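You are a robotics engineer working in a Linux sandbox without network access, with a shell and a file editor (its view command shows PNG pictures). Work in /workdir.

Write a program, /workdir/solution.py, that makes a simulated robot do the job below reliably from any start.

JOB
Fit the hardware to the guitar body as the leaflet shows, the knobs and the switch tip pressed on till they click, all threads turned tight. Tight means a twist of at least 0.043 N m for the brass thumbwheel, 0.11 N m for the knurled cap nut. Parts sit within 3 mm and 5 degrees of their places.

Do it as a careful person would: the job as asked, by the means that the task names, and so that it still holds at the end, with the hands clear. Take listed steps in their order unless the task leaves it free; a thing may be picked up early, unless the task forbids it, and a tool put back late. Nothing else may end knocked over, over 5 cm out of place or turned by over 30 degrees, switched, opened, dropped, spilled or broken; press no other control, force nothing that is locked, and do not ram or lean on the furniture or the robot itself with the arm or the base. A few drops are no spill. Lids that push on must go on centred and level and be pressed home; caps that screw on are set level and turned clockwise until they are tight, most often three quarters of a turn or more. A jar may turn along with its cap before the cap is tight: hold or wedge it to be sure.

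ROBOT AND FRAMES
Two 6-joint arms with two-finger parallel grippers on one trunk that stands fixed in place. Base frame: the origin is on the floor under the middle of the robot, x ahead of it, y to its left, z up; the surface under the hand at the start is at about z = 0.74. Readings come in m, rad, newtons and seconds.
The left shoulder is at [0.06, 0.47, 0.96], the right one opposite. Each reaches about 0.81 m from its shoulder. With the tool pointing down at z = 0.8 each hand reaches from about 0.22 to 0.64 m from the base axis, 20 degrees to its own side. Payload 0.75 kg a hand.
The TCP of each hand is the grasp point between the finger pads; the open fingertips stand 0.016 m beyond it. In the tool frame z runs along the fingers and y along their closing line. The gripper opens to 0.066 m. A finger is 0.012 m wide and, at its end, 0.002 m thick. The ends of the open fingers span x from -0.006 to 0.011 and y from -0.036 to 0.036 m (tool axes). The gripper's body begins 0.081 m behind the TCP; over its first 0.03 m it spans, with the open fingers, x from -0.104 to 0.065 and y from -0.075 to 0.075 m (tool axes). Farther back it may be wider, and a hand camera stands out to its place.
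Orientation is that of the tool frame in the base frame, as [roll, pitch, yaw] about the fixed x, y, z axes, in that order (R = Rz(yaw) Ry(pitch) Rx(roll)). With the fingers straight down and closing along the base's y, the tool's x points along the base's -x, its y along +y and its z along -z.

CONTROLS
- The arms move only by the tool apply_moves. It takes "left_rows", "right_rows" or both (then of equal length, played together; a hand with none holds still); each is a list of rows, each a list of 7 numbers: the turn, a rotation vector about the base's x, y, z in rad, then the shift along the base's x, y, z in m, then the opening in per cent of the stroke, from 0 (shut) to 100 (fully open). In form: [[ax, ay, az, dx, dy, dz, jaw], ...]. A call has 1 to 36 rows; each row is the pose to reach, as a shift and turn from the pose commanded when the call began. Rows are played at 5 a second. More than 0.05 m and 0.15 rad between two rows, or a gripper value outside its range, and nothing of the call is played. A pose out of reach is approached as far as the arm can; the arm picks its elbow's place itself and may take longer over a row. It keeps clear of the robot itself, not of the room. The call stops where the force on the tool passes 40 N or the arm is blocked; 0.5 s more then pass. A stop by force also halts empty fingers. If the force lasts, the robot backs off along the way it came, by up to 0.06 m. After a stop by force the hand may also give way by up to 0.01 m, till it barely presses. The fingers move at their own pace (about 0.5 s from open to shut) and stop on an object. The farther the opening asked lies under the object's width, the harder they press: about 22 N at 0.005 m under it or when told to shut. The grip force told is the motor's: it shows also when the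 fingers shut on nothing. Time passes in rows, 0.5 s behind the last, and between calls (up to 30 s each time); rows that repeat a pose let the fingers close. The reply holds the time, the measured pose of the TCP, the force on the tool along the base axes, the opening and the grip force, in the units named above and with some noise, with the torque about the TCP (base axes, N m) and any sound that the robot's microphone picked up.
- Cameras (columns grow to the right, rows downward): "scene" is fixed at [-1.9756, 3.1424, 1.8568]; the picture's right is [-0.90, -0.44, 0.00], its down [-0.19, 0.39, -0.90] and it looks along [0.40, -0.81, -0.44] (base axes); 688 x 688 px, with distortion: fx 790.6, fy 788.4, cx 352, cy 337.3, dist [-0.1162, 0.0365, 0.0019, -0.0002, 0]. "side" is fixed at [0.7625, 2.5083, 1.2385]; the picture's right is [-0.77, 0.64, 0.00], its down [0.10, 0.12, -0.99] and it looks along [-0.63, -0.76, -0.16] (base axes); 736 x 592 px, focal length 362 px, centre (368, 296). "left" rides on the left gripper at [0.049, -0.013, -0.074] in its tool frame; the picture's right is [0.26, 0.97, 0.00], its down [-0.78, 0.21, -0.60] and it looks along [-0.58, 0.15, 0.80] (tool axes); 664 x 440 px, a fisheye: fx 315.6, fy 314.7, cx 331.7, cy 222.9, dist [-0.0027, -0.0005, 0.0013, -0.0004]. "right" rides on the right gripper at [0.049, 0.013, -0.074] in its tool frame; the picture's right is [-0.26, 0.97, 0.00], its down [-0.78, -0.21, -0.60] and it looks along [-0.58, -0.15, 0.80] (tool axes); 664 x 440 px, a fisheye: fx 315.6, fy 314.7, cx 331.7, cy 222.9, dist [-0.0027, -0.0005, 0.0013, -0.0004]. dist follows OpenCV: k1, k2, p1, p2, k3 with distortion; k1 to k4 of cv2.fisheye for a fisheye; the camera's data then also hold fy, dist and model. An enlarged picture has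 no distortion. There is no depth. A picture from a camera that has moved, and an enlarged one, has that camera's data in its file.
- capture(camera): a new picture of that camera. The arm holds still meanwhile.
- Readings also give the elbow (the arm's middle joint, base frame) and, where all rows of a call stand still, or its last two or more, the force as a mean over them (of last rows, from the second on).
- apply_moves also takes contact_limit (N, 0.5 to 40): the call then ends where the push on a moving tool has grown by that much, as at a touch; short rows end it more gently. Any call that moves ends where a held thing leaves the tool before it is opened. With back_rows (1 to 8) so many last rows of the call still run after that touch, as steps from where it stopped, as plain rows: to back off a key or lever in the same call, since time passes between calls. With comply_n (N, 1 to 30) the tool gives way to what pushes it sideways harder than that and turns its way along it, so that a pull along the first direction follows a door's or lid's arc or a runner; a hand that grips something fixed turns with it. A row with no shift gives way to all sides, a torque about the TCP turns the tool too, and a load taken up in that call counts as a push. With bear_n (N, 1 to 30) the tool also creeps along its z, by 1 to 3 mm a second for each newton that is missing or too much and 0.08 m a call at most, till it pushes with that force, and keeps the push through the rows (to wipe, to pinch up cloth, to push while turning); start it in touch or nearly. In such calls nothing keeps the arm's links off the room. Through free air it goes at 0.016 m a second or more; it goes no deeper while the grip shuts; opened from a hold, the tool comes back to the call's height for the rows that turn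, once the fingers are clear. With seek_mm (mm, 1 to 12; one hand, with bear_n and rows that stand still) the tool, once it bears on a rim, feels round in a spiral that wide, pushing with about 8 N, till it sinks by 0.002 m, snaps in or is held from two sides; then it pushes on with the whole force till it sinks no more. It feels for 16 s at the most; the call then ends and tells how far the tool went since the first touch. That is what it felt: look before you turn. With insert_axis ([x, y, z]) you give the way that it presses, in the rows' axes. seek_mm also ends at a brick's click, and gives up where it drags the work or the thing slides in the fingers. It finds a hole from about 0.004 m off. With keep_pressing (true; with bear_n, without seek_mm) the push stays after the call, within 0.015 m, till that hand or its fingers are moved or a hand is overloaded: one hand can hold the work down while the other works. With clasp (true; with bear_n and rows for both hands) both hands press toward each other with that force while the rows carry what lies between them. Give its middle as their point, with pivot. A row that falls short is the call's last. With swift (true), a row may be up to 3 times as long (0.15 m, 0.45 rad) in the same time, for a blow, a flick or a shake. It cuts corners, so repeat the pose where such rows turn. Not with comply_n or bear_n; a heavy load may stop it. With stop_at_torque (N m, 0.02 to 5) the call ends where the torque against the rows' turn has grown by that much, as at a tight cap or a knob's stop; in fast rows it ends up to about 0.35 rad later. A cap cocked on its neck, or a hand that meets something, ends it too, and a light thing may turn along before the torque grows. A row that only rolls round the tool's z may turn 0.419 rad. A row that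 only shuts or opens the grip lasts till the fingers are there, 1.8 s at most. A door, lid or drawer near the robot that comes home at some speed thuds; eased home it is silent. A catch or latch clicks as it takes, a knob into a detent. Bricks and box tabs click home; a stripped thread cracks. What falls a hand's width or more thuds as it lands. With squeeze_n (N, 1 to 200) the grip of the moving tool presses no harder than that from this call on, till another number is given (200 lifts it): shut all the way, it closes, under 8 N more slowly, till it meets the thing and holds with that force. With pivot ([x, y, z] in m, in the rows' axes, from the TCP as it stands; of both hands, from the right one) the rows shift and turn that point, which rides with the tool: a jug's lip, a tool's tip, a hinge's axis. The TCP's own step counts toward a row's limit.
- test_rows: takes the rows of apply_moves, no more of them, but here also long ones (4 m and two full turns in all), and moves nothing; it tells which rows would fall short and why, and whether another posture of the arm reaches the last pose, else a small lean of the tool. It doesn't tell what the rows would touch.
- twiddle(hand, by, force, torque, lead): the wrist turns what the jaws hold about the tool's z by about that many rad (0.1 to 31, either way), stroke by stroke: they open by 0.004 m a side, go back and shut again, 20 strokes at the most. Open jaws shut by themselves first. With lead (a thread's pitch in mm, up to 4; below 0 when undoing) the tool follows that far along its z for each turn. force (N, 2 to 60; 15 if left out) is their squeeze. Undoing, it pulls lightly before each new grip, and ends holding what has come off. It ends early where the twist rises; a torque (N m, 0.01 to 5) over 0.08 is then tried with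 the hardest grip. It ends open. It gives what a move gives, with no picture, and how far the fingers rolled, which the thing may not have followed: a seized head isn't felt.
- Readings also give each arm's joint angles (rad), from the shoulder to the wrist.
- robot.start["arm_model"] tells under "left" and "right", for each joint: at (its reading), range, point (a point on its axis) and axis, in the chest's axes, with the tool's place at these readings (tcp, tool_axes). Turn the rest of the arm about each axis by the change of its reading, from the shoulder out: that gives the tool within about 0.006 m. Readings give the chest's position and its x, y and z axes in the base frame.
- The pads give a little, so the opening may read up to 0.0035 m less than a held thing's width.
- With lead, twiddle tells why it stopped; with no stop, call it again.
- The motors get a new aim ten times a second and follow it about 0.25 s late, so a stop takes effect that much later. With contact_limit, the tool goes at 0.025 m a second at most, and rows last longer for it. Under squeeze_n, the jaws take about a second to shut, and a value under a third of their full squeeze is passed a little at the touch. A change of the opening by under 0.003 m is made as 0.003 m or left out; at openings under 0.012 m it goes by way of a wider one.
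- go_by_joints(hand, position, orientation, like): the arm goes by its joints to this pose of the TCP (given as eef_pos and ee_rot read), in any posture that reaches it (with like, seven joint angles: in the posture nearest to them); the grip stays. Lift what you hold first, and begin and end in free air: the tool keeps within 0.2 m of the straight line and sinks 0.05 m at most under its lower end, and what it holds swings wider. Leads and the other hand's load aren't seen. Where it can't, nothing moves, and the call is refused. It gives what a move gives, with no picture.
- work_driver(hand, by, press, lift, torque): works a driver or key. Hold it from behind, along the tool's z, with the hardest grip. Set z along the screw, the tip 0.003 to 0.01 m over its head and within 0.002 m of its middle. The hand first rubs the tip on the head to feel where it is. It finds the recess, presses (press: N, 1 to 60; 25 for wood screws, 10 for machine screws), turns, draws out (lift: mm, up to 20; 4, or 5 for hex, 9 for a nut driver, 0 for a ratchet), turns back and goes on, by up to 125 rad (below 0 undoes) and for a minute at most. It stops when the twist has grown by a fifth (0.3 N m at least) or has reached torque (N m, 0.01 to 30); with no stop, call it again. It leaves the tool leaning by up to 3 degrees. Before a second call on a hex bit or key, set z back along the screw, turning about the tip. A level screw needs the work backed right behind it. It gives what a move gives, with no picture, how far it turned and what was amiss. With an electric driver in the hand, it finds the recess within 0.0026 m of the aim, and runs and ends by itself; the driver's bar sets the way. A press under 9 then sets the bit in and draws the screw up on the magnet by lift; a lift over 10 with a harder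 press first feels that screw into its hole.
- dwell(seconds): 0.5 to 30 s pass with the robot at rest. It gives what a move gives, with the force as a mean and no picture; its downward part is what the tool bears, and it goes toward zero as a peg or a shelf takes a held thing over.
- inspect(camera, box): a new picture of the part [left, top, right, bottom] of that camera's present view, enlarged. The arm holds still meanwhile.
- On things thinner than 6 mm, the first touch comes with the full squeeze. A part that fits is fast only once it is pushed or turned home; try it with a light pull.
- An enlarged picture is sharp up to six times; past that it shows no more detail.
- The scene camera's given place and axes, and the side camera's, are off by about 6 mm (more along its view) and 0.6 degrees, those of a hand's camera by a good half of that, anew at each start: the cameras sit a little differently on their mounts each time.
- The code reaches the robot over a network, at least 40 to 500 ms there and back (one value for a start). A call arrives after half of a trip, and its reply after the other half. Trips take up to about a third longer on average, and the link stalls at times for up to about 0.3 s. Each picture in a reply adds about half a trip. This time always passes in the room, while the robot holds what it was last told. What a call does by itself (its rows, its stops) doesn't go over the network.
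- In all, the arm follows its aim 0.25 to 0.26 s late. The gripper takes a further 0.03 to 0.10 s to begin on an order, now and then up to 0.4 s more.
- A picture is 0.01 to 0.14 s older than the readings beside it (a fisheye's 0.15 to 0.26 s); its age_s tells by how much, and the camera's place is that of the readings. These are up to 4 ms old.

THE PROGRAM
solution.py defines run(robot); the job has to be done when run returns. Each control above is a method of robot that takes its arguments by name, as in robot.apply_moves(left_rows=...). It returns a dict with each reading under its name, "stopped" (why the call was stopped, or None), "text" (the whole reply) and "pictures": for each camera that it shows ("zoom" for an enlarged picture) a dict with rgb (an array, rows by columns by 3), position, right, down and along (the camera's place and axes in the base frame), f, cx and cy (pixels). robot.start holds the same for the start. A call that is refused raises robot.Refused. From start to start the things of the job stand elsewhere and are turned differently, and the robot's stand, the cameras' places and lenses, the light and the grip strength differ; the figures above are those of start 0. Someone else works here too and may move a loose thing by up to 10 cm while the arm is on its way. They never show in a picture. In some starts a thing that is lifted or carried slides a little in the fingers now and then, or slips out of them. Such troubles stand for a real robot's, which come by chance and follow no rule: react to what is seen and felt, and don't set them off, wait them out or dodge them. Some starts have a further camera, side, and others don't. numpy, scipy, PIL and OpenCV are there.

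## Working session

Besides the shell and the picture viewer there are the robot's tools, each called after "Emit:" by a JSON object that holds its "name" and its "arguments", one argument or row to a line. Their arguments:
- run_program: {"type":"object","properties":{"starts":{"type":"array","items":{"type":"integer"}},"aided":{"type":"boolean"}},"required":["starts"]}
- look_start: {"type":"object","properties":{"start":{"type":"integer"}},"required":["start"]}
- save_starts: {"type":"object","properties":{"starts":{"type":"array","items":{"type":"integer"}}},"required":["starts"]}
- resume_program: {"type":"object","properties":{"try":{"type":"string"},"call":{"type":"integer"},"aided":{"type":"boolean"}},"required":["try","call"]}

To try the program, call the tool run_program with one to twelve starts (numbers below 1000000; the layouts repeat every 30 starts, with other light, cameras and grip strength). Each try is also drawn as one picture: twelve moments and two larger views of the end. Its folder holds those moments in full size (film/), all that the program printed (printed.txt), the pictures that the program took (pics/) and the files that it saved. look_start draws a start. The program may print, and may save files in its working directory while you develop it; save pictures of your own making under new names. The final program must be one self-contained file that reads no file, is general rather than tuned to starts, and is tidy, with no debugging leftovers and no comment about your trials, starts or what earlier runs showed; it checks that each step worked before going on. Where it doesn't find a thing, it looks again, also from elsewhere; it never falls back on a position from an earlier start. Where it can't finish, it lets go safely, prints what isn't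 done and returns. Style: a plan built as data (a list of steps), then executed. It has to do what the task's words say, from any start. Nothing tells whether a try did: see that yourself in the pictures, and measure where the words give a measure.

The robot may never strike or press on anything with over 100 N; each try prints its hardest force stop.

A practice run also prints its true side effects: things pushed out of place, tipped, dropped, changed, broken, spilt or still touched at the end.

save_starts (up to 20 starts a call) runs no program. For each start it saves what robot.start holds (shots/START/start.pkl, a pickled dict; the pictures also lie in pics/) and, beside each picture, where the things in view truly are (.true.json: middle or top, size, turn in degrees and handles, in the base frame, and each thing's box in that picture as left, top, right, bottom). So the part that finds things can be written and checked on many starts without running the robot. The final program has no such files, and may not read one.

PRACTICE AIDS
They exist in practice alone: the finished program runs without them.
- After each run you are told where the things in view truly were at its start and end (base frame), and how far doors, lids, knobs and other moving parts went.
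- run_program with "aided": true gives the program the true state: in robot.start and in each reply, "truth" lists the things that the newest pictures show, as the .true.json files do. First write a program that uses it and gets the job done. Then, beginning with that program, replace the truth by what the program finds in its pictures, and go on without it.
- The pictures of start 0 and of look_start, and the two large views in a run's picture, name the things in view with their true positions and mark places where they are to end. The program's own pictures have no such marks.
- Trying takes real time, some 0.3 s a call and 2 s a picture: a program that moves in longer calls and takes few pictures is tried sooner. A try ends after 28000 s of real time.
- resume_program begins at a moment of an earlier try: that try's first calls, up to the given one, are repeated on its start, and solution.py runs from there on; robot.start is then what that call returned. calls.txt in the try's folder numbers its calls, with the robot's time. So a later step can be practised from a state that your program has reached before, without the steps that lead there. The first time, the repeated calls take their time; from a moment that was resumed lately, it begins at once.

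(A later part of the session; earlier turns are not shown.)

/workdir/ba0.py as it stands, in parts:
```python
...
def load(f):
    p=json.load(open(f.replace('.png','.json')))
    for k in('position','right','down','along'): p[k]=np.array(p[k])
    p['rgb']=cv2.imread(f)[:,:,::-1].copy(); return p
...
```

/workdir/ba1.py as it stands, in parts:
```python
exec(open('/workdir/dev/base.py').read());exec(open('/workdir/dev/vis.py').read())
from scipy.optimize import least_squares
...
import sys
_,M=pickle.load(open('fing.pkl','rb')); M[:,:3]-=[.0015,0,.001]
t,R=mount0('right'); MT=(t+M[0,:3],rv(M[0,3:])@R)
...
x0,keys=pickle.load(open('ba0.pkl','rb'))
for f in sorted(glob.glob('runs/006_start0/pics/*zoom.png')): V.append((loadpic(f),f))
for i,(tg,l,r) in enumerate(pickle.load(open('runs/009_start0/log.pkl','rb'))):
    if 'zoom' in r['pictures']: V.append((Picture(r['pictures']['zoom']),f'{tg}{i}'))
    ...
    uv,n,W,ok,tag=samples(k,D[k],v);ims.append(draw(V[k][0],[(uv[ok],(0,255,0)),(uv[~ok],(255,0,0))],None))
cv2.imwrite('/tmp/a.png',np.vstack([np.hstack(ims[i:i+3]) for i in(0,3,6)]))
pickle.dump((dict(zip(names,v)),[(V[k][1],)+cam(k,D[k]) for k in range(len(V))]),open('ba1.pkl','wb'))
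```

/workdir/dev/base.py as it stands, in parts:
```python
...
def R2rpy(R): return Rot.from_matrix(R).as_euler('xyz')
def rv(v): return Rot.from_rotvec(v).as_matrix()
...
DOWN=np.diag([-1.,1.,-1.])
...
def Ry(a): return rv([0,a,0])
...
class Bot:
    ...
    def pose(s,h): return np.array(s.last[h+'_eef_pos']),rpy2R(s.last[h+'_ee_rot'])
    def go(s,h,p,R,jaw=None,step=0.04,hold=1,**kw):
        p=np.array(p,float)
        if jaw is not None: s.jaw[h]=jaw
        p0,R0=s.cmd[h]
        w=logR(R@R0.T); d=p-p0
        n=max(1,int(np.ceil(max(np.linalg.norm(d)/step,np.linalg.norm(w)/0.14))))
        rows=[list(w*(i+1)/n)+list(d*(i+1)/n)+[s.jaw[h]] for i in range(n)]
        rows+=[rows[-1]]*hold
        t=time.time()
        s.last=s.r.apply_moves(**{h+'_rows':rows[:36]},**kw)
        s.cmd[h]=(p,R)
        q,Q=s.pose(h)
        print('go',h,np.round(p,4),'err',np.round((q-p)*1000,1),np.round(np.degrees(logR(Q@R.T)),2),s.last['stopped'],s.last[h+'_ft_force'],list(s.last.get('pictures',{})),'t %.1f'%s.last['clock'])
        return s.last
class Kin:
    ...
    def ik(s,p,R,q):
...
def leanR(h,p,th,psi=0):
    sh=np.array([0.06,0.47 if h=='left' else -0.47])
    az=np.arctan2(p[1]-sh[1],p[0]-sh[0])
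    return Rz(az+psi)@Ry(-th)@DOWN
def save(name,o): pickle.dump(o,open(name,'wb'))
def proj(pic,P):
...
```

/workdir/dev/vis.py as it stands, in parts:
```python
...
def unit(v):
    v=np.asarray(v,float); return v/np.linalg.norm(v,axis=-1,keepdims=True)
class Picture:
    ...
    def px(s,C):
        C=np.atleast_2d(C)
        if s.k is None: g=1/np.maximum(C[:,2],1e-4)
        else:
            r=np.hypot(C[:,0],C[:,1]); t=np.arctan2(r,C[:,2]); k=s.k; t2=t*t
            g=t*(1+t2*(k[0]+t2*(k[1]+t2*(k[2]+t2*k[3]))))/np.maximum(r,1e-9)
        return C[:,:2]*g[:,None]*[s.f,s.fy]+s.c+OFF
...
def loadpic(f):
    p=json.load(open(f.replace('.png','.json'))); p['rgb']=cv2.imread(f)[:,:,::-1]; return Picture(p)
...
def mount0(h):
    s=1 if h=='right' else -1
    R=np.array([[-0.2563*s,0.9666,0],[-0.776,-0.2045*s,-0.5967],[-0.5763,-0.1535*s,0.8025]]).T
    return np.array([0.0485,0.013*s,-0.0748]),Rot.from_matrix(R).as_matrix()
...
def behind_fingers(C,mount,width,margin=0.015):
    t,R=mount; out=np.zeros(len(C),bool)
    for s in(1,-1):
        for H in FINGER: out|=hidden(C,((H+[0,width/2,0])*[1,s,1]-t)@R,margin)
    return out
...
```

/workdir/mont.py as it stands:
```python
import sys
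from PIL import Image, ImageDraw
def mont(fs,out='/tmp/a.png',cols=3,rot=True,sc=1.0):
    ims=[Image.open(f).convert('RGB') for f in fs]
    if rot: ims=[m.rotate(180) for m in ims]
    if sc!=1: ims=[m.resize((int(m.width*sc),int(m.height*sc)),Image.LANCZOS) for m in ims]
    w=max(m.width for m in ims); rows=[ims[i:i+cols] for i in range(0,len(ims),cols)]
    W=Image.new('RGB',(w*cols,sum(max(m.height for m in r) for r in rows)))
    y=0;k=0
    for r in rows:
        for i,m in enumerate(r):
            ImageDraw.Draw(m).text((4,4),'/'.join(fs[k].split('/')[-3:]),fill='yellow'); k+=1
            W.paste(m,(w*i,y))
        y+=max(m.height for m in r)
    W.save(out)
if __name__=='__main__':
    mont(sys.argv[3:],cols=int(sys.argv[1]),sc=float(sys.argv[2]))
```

```bash
cd /workdir; cat > outl.py <<'E'
exec(open('/workdir/dev/base.py').read());exec(open('/workdir/dev/vis.py').read())
G,cams=pickle.load(open('ba1.pkl','rb'))
V=[]
for f in sorted(glob.glob('runs/006_start0/pics/*zoom.png')): V.append(loadpic(f))
for i,(tg,l,r) in enumerate(pickle.load(open('runs/009_start0/log.pkl','rb'))):
    if 'zoom' in r['pictures']: V.append(Picture(r['pictures']['zoom']))
_,M=pickle.load(open('fing.pkl','rb')); M[:,:3]-=[.0015,0,.001]
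t,R=mount0('right'); MT=(t+M[0,:3],rv(M[0,3:])@R)
xs=np.arange(-170,171,.5)/1000; ys=np.arange(-210,241,.5)/1000
X,Y=np.meshgrid(xs,ys,indexing='ij')
ims=[];hull=np.zeros(X.shape);cnt=np.zeros(X.shape)
for k in range(len(V)):
    if not cams[k][0].startswith('w') or k<14: continue
    e,R=cams[k][1:]; print(k,cams[k][0],e.round(3))
    P=np.c_[X.ravel(),Y.ravel(),0*X.ravel()];C=(P-e)@R
    uv=V[k].px(C).astype(np.float32).reshape(X.shape+(2,))
    im=cv2.remap(V[k].rgb,uv[...,0],uv[...,1],1)
    ok=(~behind_fingers(C,MT,.066,.03)&(C[:,2]>.02)).reshape(X.shape)&(uv>1).all(2)&(uv<662).all(2)
    im[~ok]=0; ims.append(im)
ims=np.array(ims).astype(float); ok=ims.sum(3)>0
med=np.nanmedian(np.where(ok[...,None],ims,np.nan),0)
green=((ims[...,1]>ims[...,0])&ok).any(0)
out=np.nan_to_num(med).astype(np.uint8); out[green]=(0,80,0)
o=np.ascontiguousarray(out[::-1,::-1,::-1])
for x in range(-150,151,50): 
    r=int((170-x)*2); cv2.line(o,(0,r),(o.shape[1],r),(200,200,200),1); cv2.putText(o,str(x),(2,r-2),0,.4,(0,255,255))
for y in range(-200,241,50):
    c=int((240-y)*2); cv2.line(o,(c,0),(c,o.shape[0]),(200,200,200),1); cv2.putText(o,str(y),(c+2,12),0,.4,(0,255,255))
cv2.imwrite('/tmp/a.png',cv2.resize(o,None,fx=1.5,fy=1.5))
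np.save('top.npy',out)
E
python3 outl.py 2>&1 | grep -v Warn
```

```text
  med=np.nanmedian(np.where(ok[...,None],ims,np.nan),0)
14 w10 [-0.124 -0.073  0.106]
17 w14 [-0.118 -0.06   0.262]
18 w16 [-0.128  0.029  0.228]
19 w18 [-0.138  0.038  0.21 ]
20 w20 [-0.08  -0.164  0.261]
21 w22 [-0.02  -0.172  0.24 ]
22 w24 [-0.222  0.037  0.246]
```

View /tmp/a.png

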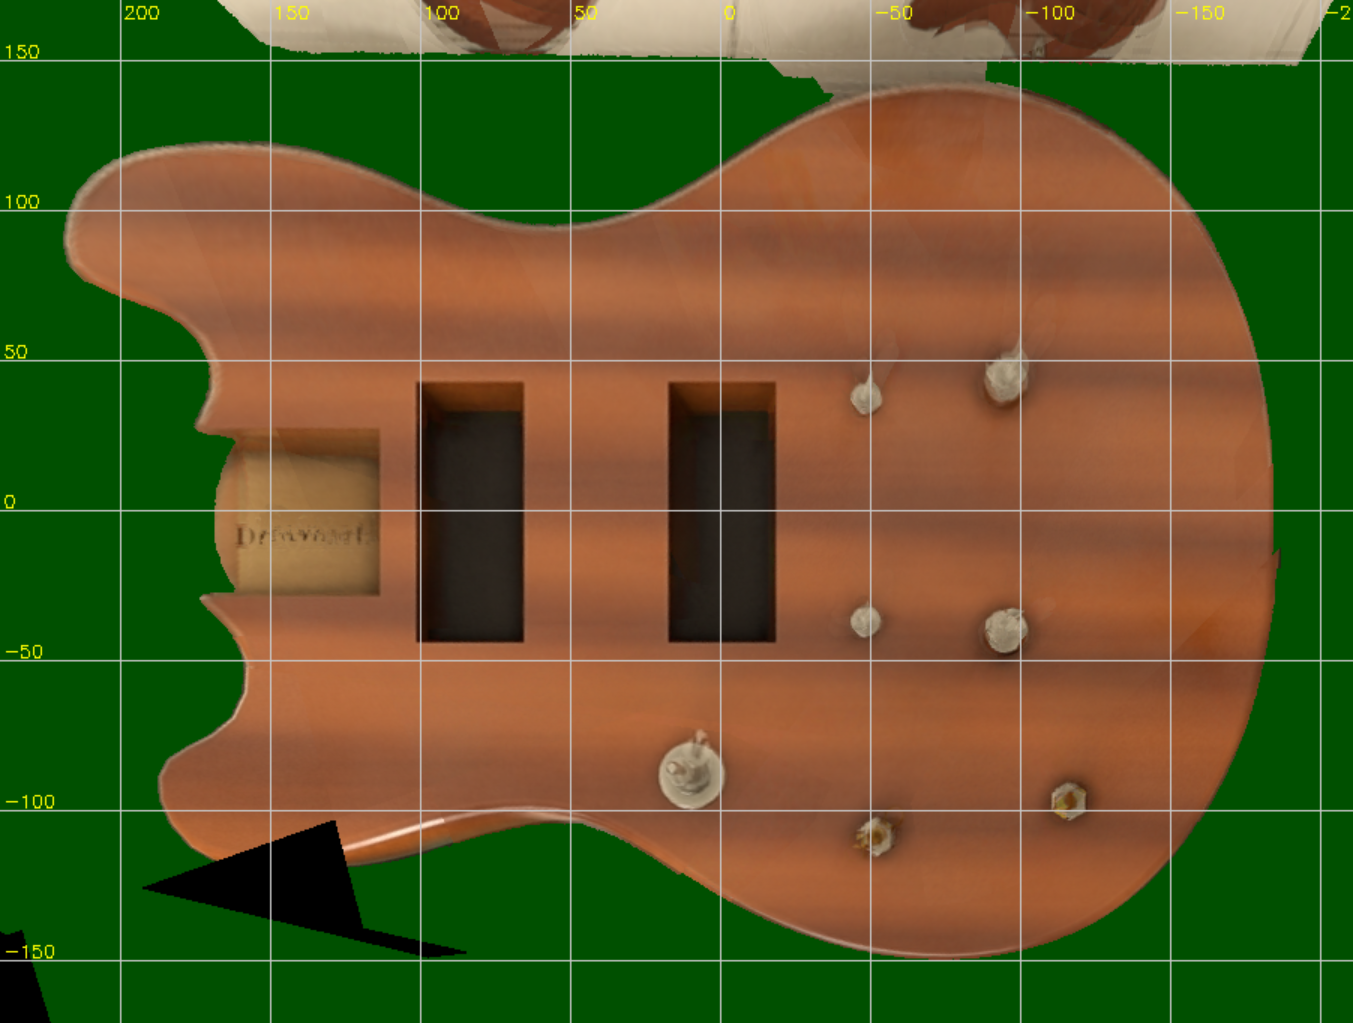

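```bash
cd /workdir; cat > dev/rec.py <<'E'
import pickle as _pk
class Recorder:
    def __init__(s,robot):
        s.r=robot; s.start=robot.start; s.Refused=robot.Refused; s.log=[]
        s.log.append(('start',{},s.slim(robot.start)))
    def slim(s,r):
        d={k:v for k,v in r.items() if k!='pictures'}
        d['pictures']={k:{a:b for a,b in v.items() if a!='rgb'} for k,v in r.get('pictures',{}).items()}
        return d
    def __getattr__(s,name):
        def call(**kw):
            try: r=getattr(s.r,name)(**kw)
            except s.Refused as e:
                s.log.append((name,kw,{'refused':str(e)})); raise
            s.log.append((name,kw,s.slim(r))); return r
        return call
    def note(s,*a): s.log.append(('note',a,{}))
    def flush(s): _pk.dump(s.log,open('log.pkl','wb'))
E
cat > dev/e2.py <<'E'
def T4(R,p):
    T=np.eye(4);T[:3,:3]=R;T[:3,3]=p;return T
def run(robot):
    robot=Recorder(robot)
    try: main(robot)
    finally: robot.flush()
def main(robot):
    b=Bot(robot); rng=np.random.default_rng(int(abs(robot.start['right_eef_pos'][0]*1e4+robot.start['left_eef_pos'][1]*1e5)))
    K={h:Kin(robot.start['arm_model'][h],np.array(robot.start['chest position'])) for h in('left','right')}
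    def jump(h,p,R):
        try: b.last=robot.go_by_joints(hand=h,position=list(map(float,p)),orientation=R2rpy(R).tolist(),like=np.insert(K[h].ik(p,R,[0,.3,1.4,0,1.4,0])[0],2,0).tolist())
        except robot.Refused as e: print('refused',str(e)[:150]); return False
        b.cmd[h]=(np.array(p),R); return True
    G=None
    for h,s in(('left',1),('right',-1)): jump(h,[.27,.40*s,1.0],DOWN)
    for h,s in(('left',1),('right',-1)):
        for x,y,th in((.27,.27,0),(.42,.27,0.0),(.56,.27,.25),(.33,.03,0)):
            p=np.array([x,y*s,1.0 if y>.1 else .98]); jump(h,p,Ry(-th)@DOWN); robot.note('survey',h)
            r=robot.capture(camera=h)
            for t in r.get('truth',[]):
                if t['name']=='guitar body': G=np.array(t['centre'])+[0,-.03,.009]
        jump(h,[.27,.40*s,1.0],DOWN)
    print(G)
    for h,s in(('left',1),('right',-1)):
        t,M=mount0(h); n=0
        for it in range(20000):
            az=rng.uniform(0,6.283); el=rng.uniform(0.5,1.5); d=rng.uniform(.14,.36)
            e=G+d*np.array([np.cos(az)*np.cos(el),np.sin(az)*np.cos(el),np.sin(el)])
            look=unit(G-e); want=unit([-.1*s*0,-.36,1])
            w=np.cross(want,look); Rc=rv(look*rng.uniform(-3.14,3.14))@rv(unit(w)*np.arccos(want@look))
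            R=Rc@M.T; p=e-R@t
            if p[2]<.86 or p[0]>.66 or R[2,2]>-.6: continue
            if (p+R@[-.104,0,-.081])[2]<.87 or (p+R@[.07,0,-.081])[2]<.87: continue
            q,err=K[h].ik(p,R,[0,.3,1.4,0,1.4,0])
            if err>1e-4 or q[2]<.45 or abs(q[5])>2.7 or abs(q[3])>1.2 or q[4]<.3: continue
            if not jump(h,p+[0,0,.0],R): continue
            a,A=b.pose(h)
            pic=dict(position=a+A@t,right=(A@M)[:,0],down=(A@M)[:,1],along=(A@M)[:,2],f=315,fy=315,cx=332,cy=222,model='fisheye',dist=[0,0,0,0])
            u=proj(pic,G+np.array([[-.12,-.1,0],[.06,-.1,0],[.06,.12,0],[-.1,.06,0]]))
            c=(u.max(0)+u.min(0))/2; half=min(200,(u.max(0)-u.min(0)).max()/2+10); c=np.clip(c,half,np.array([664,440])-half)
            robot.note('guitar',h)
            robot.inspect(camera=h,box=[int(v) for v in np.r_[c-half,c+half]]); n+=1
            if n==12: break
        print(h,n,it)
        jump(h,[.27,.40*s,1.0],DOWN)
    for h,s in(('left',1),('right',-1)):
        for c in([.45,.10*s,.88],[.33,.35*s,.86],[.62,.35*s,.86]):
            c=np.array(c); R=leanR(h,c,.0,rng.uniform(-.8,.8)); jump(h,c,R); robot.note('small',h)
            for i in range(10):
                b.go(h,c+rng.normal(size=3)*[.004,.004,.012]*rng.choice([.3,1,1.5]),rv(rng.normal(size=3)*.01)@R,step=.012,hold=1)
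        jump(h,[.27,.40*s,1.0],DOWN)
E
cat dev/base.py dev/vis.py dev/rec.py dev/e2.py | sed "s/^        print('go'.*//" > solution.py
```

```text
(no output)
```

Emit:
{"name": "run_program", "arguments": {
  "starts": [0,1,2,7,20,21],
  "aided": true
}}

```text
start 0: the program ran to its end; ended at 220 s after 138 calls; force stops 0; side effects: none; picture: runs/010_start0/film.png
truly, at the start (base frame, m): cream pickup middle [0.628, 0.224, 0.753], turned -101.0 degrees; black pickup middle [0.517, 0.315, 0.753], turned -168.0 degrees; bridge middle [0.338, 0.093, 0.747], turned -95.0 degrees; stop tailpiece middle [0.641, 0.348, 0.747], turned -99.0 degrees; brass thumbwheel middle [0.493, -0.351, 0.759], turned 71.0 degrees; brass thumbwheel middle [0.478, -0.393, 0.759], turned 71.0 degrees; knurled cap nut middle [0.504, -0.31, 0.747], turned 20.0 degrees; knurled cap nut middle [0.413, -0.457, 0.747], turned 167.0 degrees; control knob middle [0.345, -0.047, 0.748], turned -85.0 degrees; control knob middle [0.268, -0.365, 0.748], turned 123.0 degrees; switch tip middle [0.383, -0.33, 0.748], turned -128.0 degrees; peg board middle [0.507, -0.403, 0.75], turned -109.0 degrees; guitar body middle [0.568, -0.064, 0.773], turned -90.0 degrees
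truly, at the end (base frame, m): cream pickup middle [0.628, 0.224, 0.753], turned -101.0 degrees; black pickup middle [0.517, 0.315, 0.753], turned -168.0 degrees; bridge middle [0.338, 0.093, 0.747], turned -95.0 degrees; stop tailpiece middle [0.641, 0.348, 0.747], turned -99.0 degrees; brass thumbwheel middle [0.493, -0.351, 0.759], turned 71.0 degrees; brass thumbwheel middle [0.478, -0.393, 0.759], turned 71.0 degrees; knurled cap nut middle [0.504, -0.31, 0.747], turned 20.0 degrees; knurled cap nut middle [0.413, -0.457, 0.747], turned 167.0 degrees; control knob middle [0.345, -0.047, 0.748], turned -85.0 degrees; control knob middle [0.268, -0.365, 0.748], turned 123.0 degrees; switch tip middle [0.383, -0.33, 0.748], turned -128.0 degrees; pole piece middle [0.225, 0.623, 0.758], turned 90.0 degrees; peg board middle [0.507, -0.403, 0.75], turned -109.0 degrees; pole piece middle [0.225, 0.651, 0.758], turned 90.0 degrees; wound coil middle [0.31, 0.655, 0.747], turned -86.0 degrees; drilled block middle [0.225, 0.665, 0.747], turned -90.0 degrees
[ 0.568 -0.094  0.782]
left 12 176
right 12 63

start 1: the program ran to its end; ended at 183 s after 138 calls; force stops 0; side effects: none; picture: runs/010_start1/film.png
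truly, at the start (base frame, m): cream pickup middle [0.287, 0.2, 0.753], turned 12.0 degrees; black pickup middle [0.503, 0.465, 0.753], turned -135.0 degrees; bridge middle [0.305, 0.323, 0.747], turned -40.0 degrees; stop tailpiece middle [0.601, 0.327, 0.747], turned -76.0 degrees; brass thumbwheel middle [0.6, -0.289, 0.759], turned 65.0 degrees; brass thumbwheel middle [0.581, -0.329, 0.759], turned 65.0 degrees; knurled cap nut middle [0.374, -0.191, 0.747], turned 99.0 degrees; knurled cap nut middle [0.475, -0.452, 0.747], turned -74.0 degrees; control knob middle [0.415, -0.286, 0.748], turned 178.0 degrees; control knob middle [0.344, -0.281, 0.748], turned -2.0 degrees; switch tip middle [0.516, -0.393, 0.748], turned -106.0 degrees
truly, at the end (base frame, m): cream pickup middle [0.287, 0.2, 0.753], turned 12.0 degrees; black pickup middle [0.503, 0.465, 0.753], turned -135.0 degrees; bridge middle [0.305, 0.323, 0.747], turned -40.0 degrees; stop tailpiece middle [0.601, 0.327, 0.747], turned -76.0 degrees; brass thumbwheel middle [0.6, -0.289, 0.759], turned 65.0 degrees; brass thumbwheel middle [0.581, -0.329, 0.759], turned 65.0 degrees; knurled cap nut middle [0.374, -0.191, 0.747], turned 99.0 degrees; knurled cap nut middle [0.475, -0.452, 0.747], turned -74.0 degrees; control knob middle [0.415, -0.286, 0.748], turned 178.0 degrees; control knob middle [0.344, -0.281, 0.748], turned -2.0 degrees; switch tip middle [0.516, -0.393, 0.748], turned -106.0 degrees; wound coil middle [0.31, 0.705, 0.747], turned -86.0 degrees; drilled block middle [0.225, 0.715, 0.747], turned -90.0 degrees; pickup cover middle [0.4, 0.7, 0.752], turned -93.0 degrees; peg board middle [0.608, -0.342, 0.75], turned -115.0 degrees
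[ 0.568 -0.044  0.782]
left 12 229
right 12 129

start 2: the program ran to its end; ended at 183 s after 138 calls; force stops 0; side effects: none; picture: runs/010_start2/film.png
truly, at the start (base frame, m): cream pickup middle [0.556, 0.294, 0.753], turned 72.0 degrees; black pickup middle [0.411, 0.407, 0.753], turned 43.0 degrees; bridge middle [0.609, 0.378, 0.747], turned -112.0 degrees; stop tailpiece middle [0.704, 0.432, 0.747], turned -28.0 degrees; brass thumbwheel middle [0.462, -0.292, 0.759], turned 96.0 degrees; brass thumbwheel middle [0.467, -0.337, 0.759], turned 96.0 degrees; knurled cap nut middle [0.439, -0.408, 0.749], turned -86.0 degrees; knurled cap nut middle [0.683, -0.329, 0.747], turned 115.0 degrees; control knob middle [0.461, -0.506, 0.748], turned -10.0 degrees; control knob middle [0.617, -0.252, 0.748], turned 91.0 degrees; switch tip middle [0.634, -0.431, 0.748], turned 148.0 degrees; peg board middle [0.497, -0.333, 0.75], turned -84.0 degrees; guitar body middle [0.568, -0.014, 0.773], turned -90.0 degrees
truly, at the end (base frame, m): cream pickup middle [0.556, 0.294, 0.753], turned 72.0 degrees; black pickup middle [0.411, 0.407, 0.753], turned 43.0 degrees; bridge middle [0.609, 0.378, 0.747], turned -112.0 degrees; stop tailpiece middle [0.704, 0.432, 0.747], turned -28.0 degrees; brass thumbwheel middle [0.462, -0.292, 0.759], turned 96.0 degrees; brass thumbwheel middle [0.467, -0.337, 0.759], turned 96.0 degrees; knurled cap nut middle [0.439, -0.408, 0.749], turned -86.0 degrees; knurled cap nut middle [0.683, -0.329, 0.747], turned 115.0 degrees; control knob middle [0.461, -0.506, 0.748], turned -10.0 degrees; control knob middle [0.617, -0.252, 0.748], turned 91.0 degrees; switch tip middle [0.634, -0.431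, 0.748], turned 148.0 degrees; peg board middle [0.497, -0.333, 0.75], turned -84.0 degrees; wound coil middle [0.31, 0.705, 0.747], turned -86.0 degrees; drilled block middle [0.225, 0.715, 0.747], turned -90.0 degrees; pickup cover middle [0.4, 0.7, 0.752], turned -93.0 degrees
[ 0.568 -0.044  0.782]
left 12 245
right 12 106

start 7: the program ran to its end; ended at 189 s after 138 calls; force stops 0; side effects: none; picture: runs/010_start7/film.png
truly, at the start (base frame, m): cream pickup middle [0.416, 0.196, 0.753], turned -3.0 degrees; black pickup middle [0.551, 0.209, 0.753], turned -163.0 degrees; bridge middle [0.415, 0.336, 0.747], turned -168.0 degrees; stop tailpiece middle [0.629, 0.237, 0.747], turned -18.0 degrees; brass thumbwheel middle [0.6, -0.403, 0.759], turned 102.0 degrees; brass thumbwheel middle [0.61, -0.447, 0.759], turned 102.0 degrees; knurled cap nut middle [0.5, -0.295, 0.747], turned -111.0 degrees; knurled cap nut middle [0.622, -0.327, 0.747], turned -88.0 degrees; control knob middle [0.375, -0.315, 0.748], turned 155.0 degrees; control knob middle [0.412, -0.256, 0.748], turned 67.0 degrees; switch tip middle [0.543, -0.439, 0.745], turned -45.0 degrees
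truly, at the end (base frame, m): cream pickup middle [0.416, 0.196, 0.753], turned -3.0 degrees; black pickup middle [0.551, 0.209, 0.753], turned -163.0 degrees; bridge middle [0.415, 0.336, 0.747], turned -168.0 degrees; stop tailpiece middle [0.629, 0.237, 0.747], turned -18.0 degrees; brass thumbwheel middle [0.6, -0.403, 0.759], turned 102.0 degrees; brass thumbwheel middle [0.61, -0.447, 0.759], turned 102.0 degrees; knurled cap nut middle [0.5, -0.295, 0.747], turned -111.0 degrees; knurled cap nut middle [0.622, -0.327, 0.747], turned -88.0 degrees; control knob middle [0.375, -0.315, 0.748], turned 155.0 degrees; control knob middle [0.412, -0.256, 0.748], turned 67.0 degrees; switch tip middle [0.543, -0.439, 0.745], turned -45.0 degrees; pole piece middle [0.275, 0.623, 0.758], turned 90.0 degrees; pole piece middle [0.275, 0.651, 0.758], turned 90.0 degrees; drilled block middle [0.275, 0.665, 0.747], turned -90.0 degrees; wound coil middle [0.36, 0.655, 0.747], turned -86.0 degrees; pole piece middle [0.275, 0.707, 0.758], turned 90.0 degrees
[ 0.618 -0.094  0.782]
left 12 523
right 12 88

start 20: the program ran to its end; ended at 200 s after 138 calls; force stops 0; side effects: none; picture: runs/010_start20/film.png
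truly, at the start (base frame, m): cream pickup middle [0.592, 0.429, 0.753], turned -121.0 degrees; black pickup middle [0.683, 0.222, 0.753], turned -70.0 degrees; bridge middle [0.715, 0.31, 0.747], turned -132.0 degrees; stop tailpiece middle [0.491, 0.245, 0.747], turned 166.0 degrees; brass thumbwheel middle [0.483, -0.369, 0.759], turned 104.0 degrees; knurled cap nut middle [0.486, -0.33, 0.747], turned -179.0 degrees; knurled cap nut middle [0.443, -0.37, 0.747], turned -112.0 degrees; control knob middle [0.77, -0.384, 0.748], turned -93.0 degrees; control knob middle [0.281, -0.197, 0.748], turned 104.0 degrees; switch tip middle [0.566, -0.312, 0.748], turned 119.0 degrees; wound coil middle [0.36, 0.655, 0.747], turned -86.0 degrees; pole piece middle [0.275, 0.651, 0.758], turned 90.0 degrees; pole piece middle [0.275, 0.707, 0.758], turned 90.0 degrees; pickup cover middle [0.45, 0.65, 0.752], turned -93.0 degrees; pole piece middle [0.275, 0.623, 0.758], turned 90.0 degrees; drilled block middle [0.275, 0.665, 0.747], turned -90.0 degrees
truly, at the end (base frame, m): cream pickup middle [0.592, 0.429, 0.753], turned -121.0 degrees; black pickup middle [0.683, 0.222, 0.753], turned -70.0 degrees; bridge middle [0.715, 0.31, 0.747], turned -132.0 degrees; stop tailpiece middle [0.491, 0.245, 0.747], turned 166.0 degrees; brass thumbwheel middle [0.483, -0.369, 0.759], turned 104.0 degrees; brass thumbwheel middle [0.493, -0.413, 0.759], turned 104.0 degrees; knurled cap nut middle [0.486, -0.33, 0.747], turned -179.0 degrees; knurled cap nut middle [0.443, -0.37, 0.747], turned -112.0 degrees; control knob middle [0.77, -0.384, 0.748], turned -93.0 degrees; control knob middle [0.281, -0.197, 0.748], turned 104.0 degrees; switch tip middle [0.566, -0.312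, 0.748], turned 119.0 degrees; pole piece middle [0.275, 0.623, 0.758], turned 90.0 degrees; pole piece middle [0.275, 0.651, 0.758], turned 90.0 degrees; peg board middle [0.523, -0.405, 0.75], turned -76.0 degrees; drilled block middle [0.275, 0.665, 0.747], turned -90.0 degrees; wound coil middle [0.36, 0.655, 0.747], turned -86.0 degrees
[ 0.618 -0.094  0.782]
left 12 651
right 12 66

start 21: the program ran to its end; ended at 220 s after 138 calls; force stops 0; side effects: none; picture: runs/010_start21/film.png
truly, at the start (base frame, m): cream pickup middle [0.583, 0.178, 0.753], turned -91.0 degrees; black pickup middle [0.385, 0.19, 0.753], turned 173.0 degrees; bridge middle [0.615, 0.278, 0.747], turned 92.0 degrees; stop tailpiece middle [0.594, 0.363, 0.747], turned 38.0 degrees; brass thumbwheel middle [0.492, -0.368, 0.759], turned 90.0 degrees; brass thumbwheel middle [0.492, -0.413, 0.759], turned 90.0 degrees; knurled cap nut middle [0.48, -0.498, 0.749], turned -84.0 degrees; knurled cap nut middle [0.539, -0.367, 0.76], turned 128.0 degrees; control knob middle [0.361, -0.178, 0.748], turned 98.0 degrees; control knob middle [0.638, -0.305, 0.748], turned 41.0 degrees; switch tip middle [0.615, -0.358, 0.748], turned 160.0 degrees; peg board middle [0.522, -0.413, 0.75], turned -90.0 degrees; guitar body middle [0.618, -0.064, 0.773], turned -90.0 degrees
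truly, at the end (base frame, m): cream pickup middle [0.583, 0.178, 0.753], turned -91.0 degrees; black pickup middle [0.385, 0.19, 0.753], turned 173.0 degrees; bridge middle [0.615, 0.278, 0.747], turned 92.0 degrees; stop tailpiece middle [0.594, 0.363, 0.747], turned 38.0 degrees; brass thumbwheel middle [0.492, -0.368, 0.759], turned 90.0 degrees; brass thumbwheel middle [0.492, -0.413, 0.759], turned 90.0 degrees; knurled cap nut middle [0.48, -0.498, 0.749], turned -84.0 degrees; knurled cap nut middle [0.539, -0.367, 0.76], turned 128.0 degrees; control knob middle [0.361, -0.178, 0.748], turned 98.0 degrees; control knob middle [0.638, -0.305, 0.748], turned 41.0 degrees; switch tip middle [0.615, -0.358, 0.748], turned 160.0 degrees; pole piece middle [0.275, 0.623, 0.758], turned 90.0 degrees; pole piece middle [0.275, 0.651, 0.758], turned 90.0 degrees; peg board middle [0.522, -0.413, 0.75], turned -90.0 degrees; drilled block middle [0.275, 0.665, 0.747], turned -90.0 degrees; wound coil middle [0.36, 0.655, 0.747], turned -86.0 degrees
[ 0.618 -0.094  0.782]
left 12 382
right 12 111
```

```bash
cd /workdir; ls runs/010_start21/pics/*.png | head -14 | xargs -n1 basename | tr '\n' ' '; python3 mont.py 2 1.0 $(ls runs/010_start21/pics/*_left.png | tail -4) $(ls runs/010_start21/pics/*_right.png | tail -4)
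```

```text
000_left.png 000_right.png 000_scene.png 000_side.png 005_left.png 007_left.png 009_left.png 012_left.png 015_right.png 018_right.png 020_right.png 022_right.png 026_zoom.png 029_zoom.png 
```

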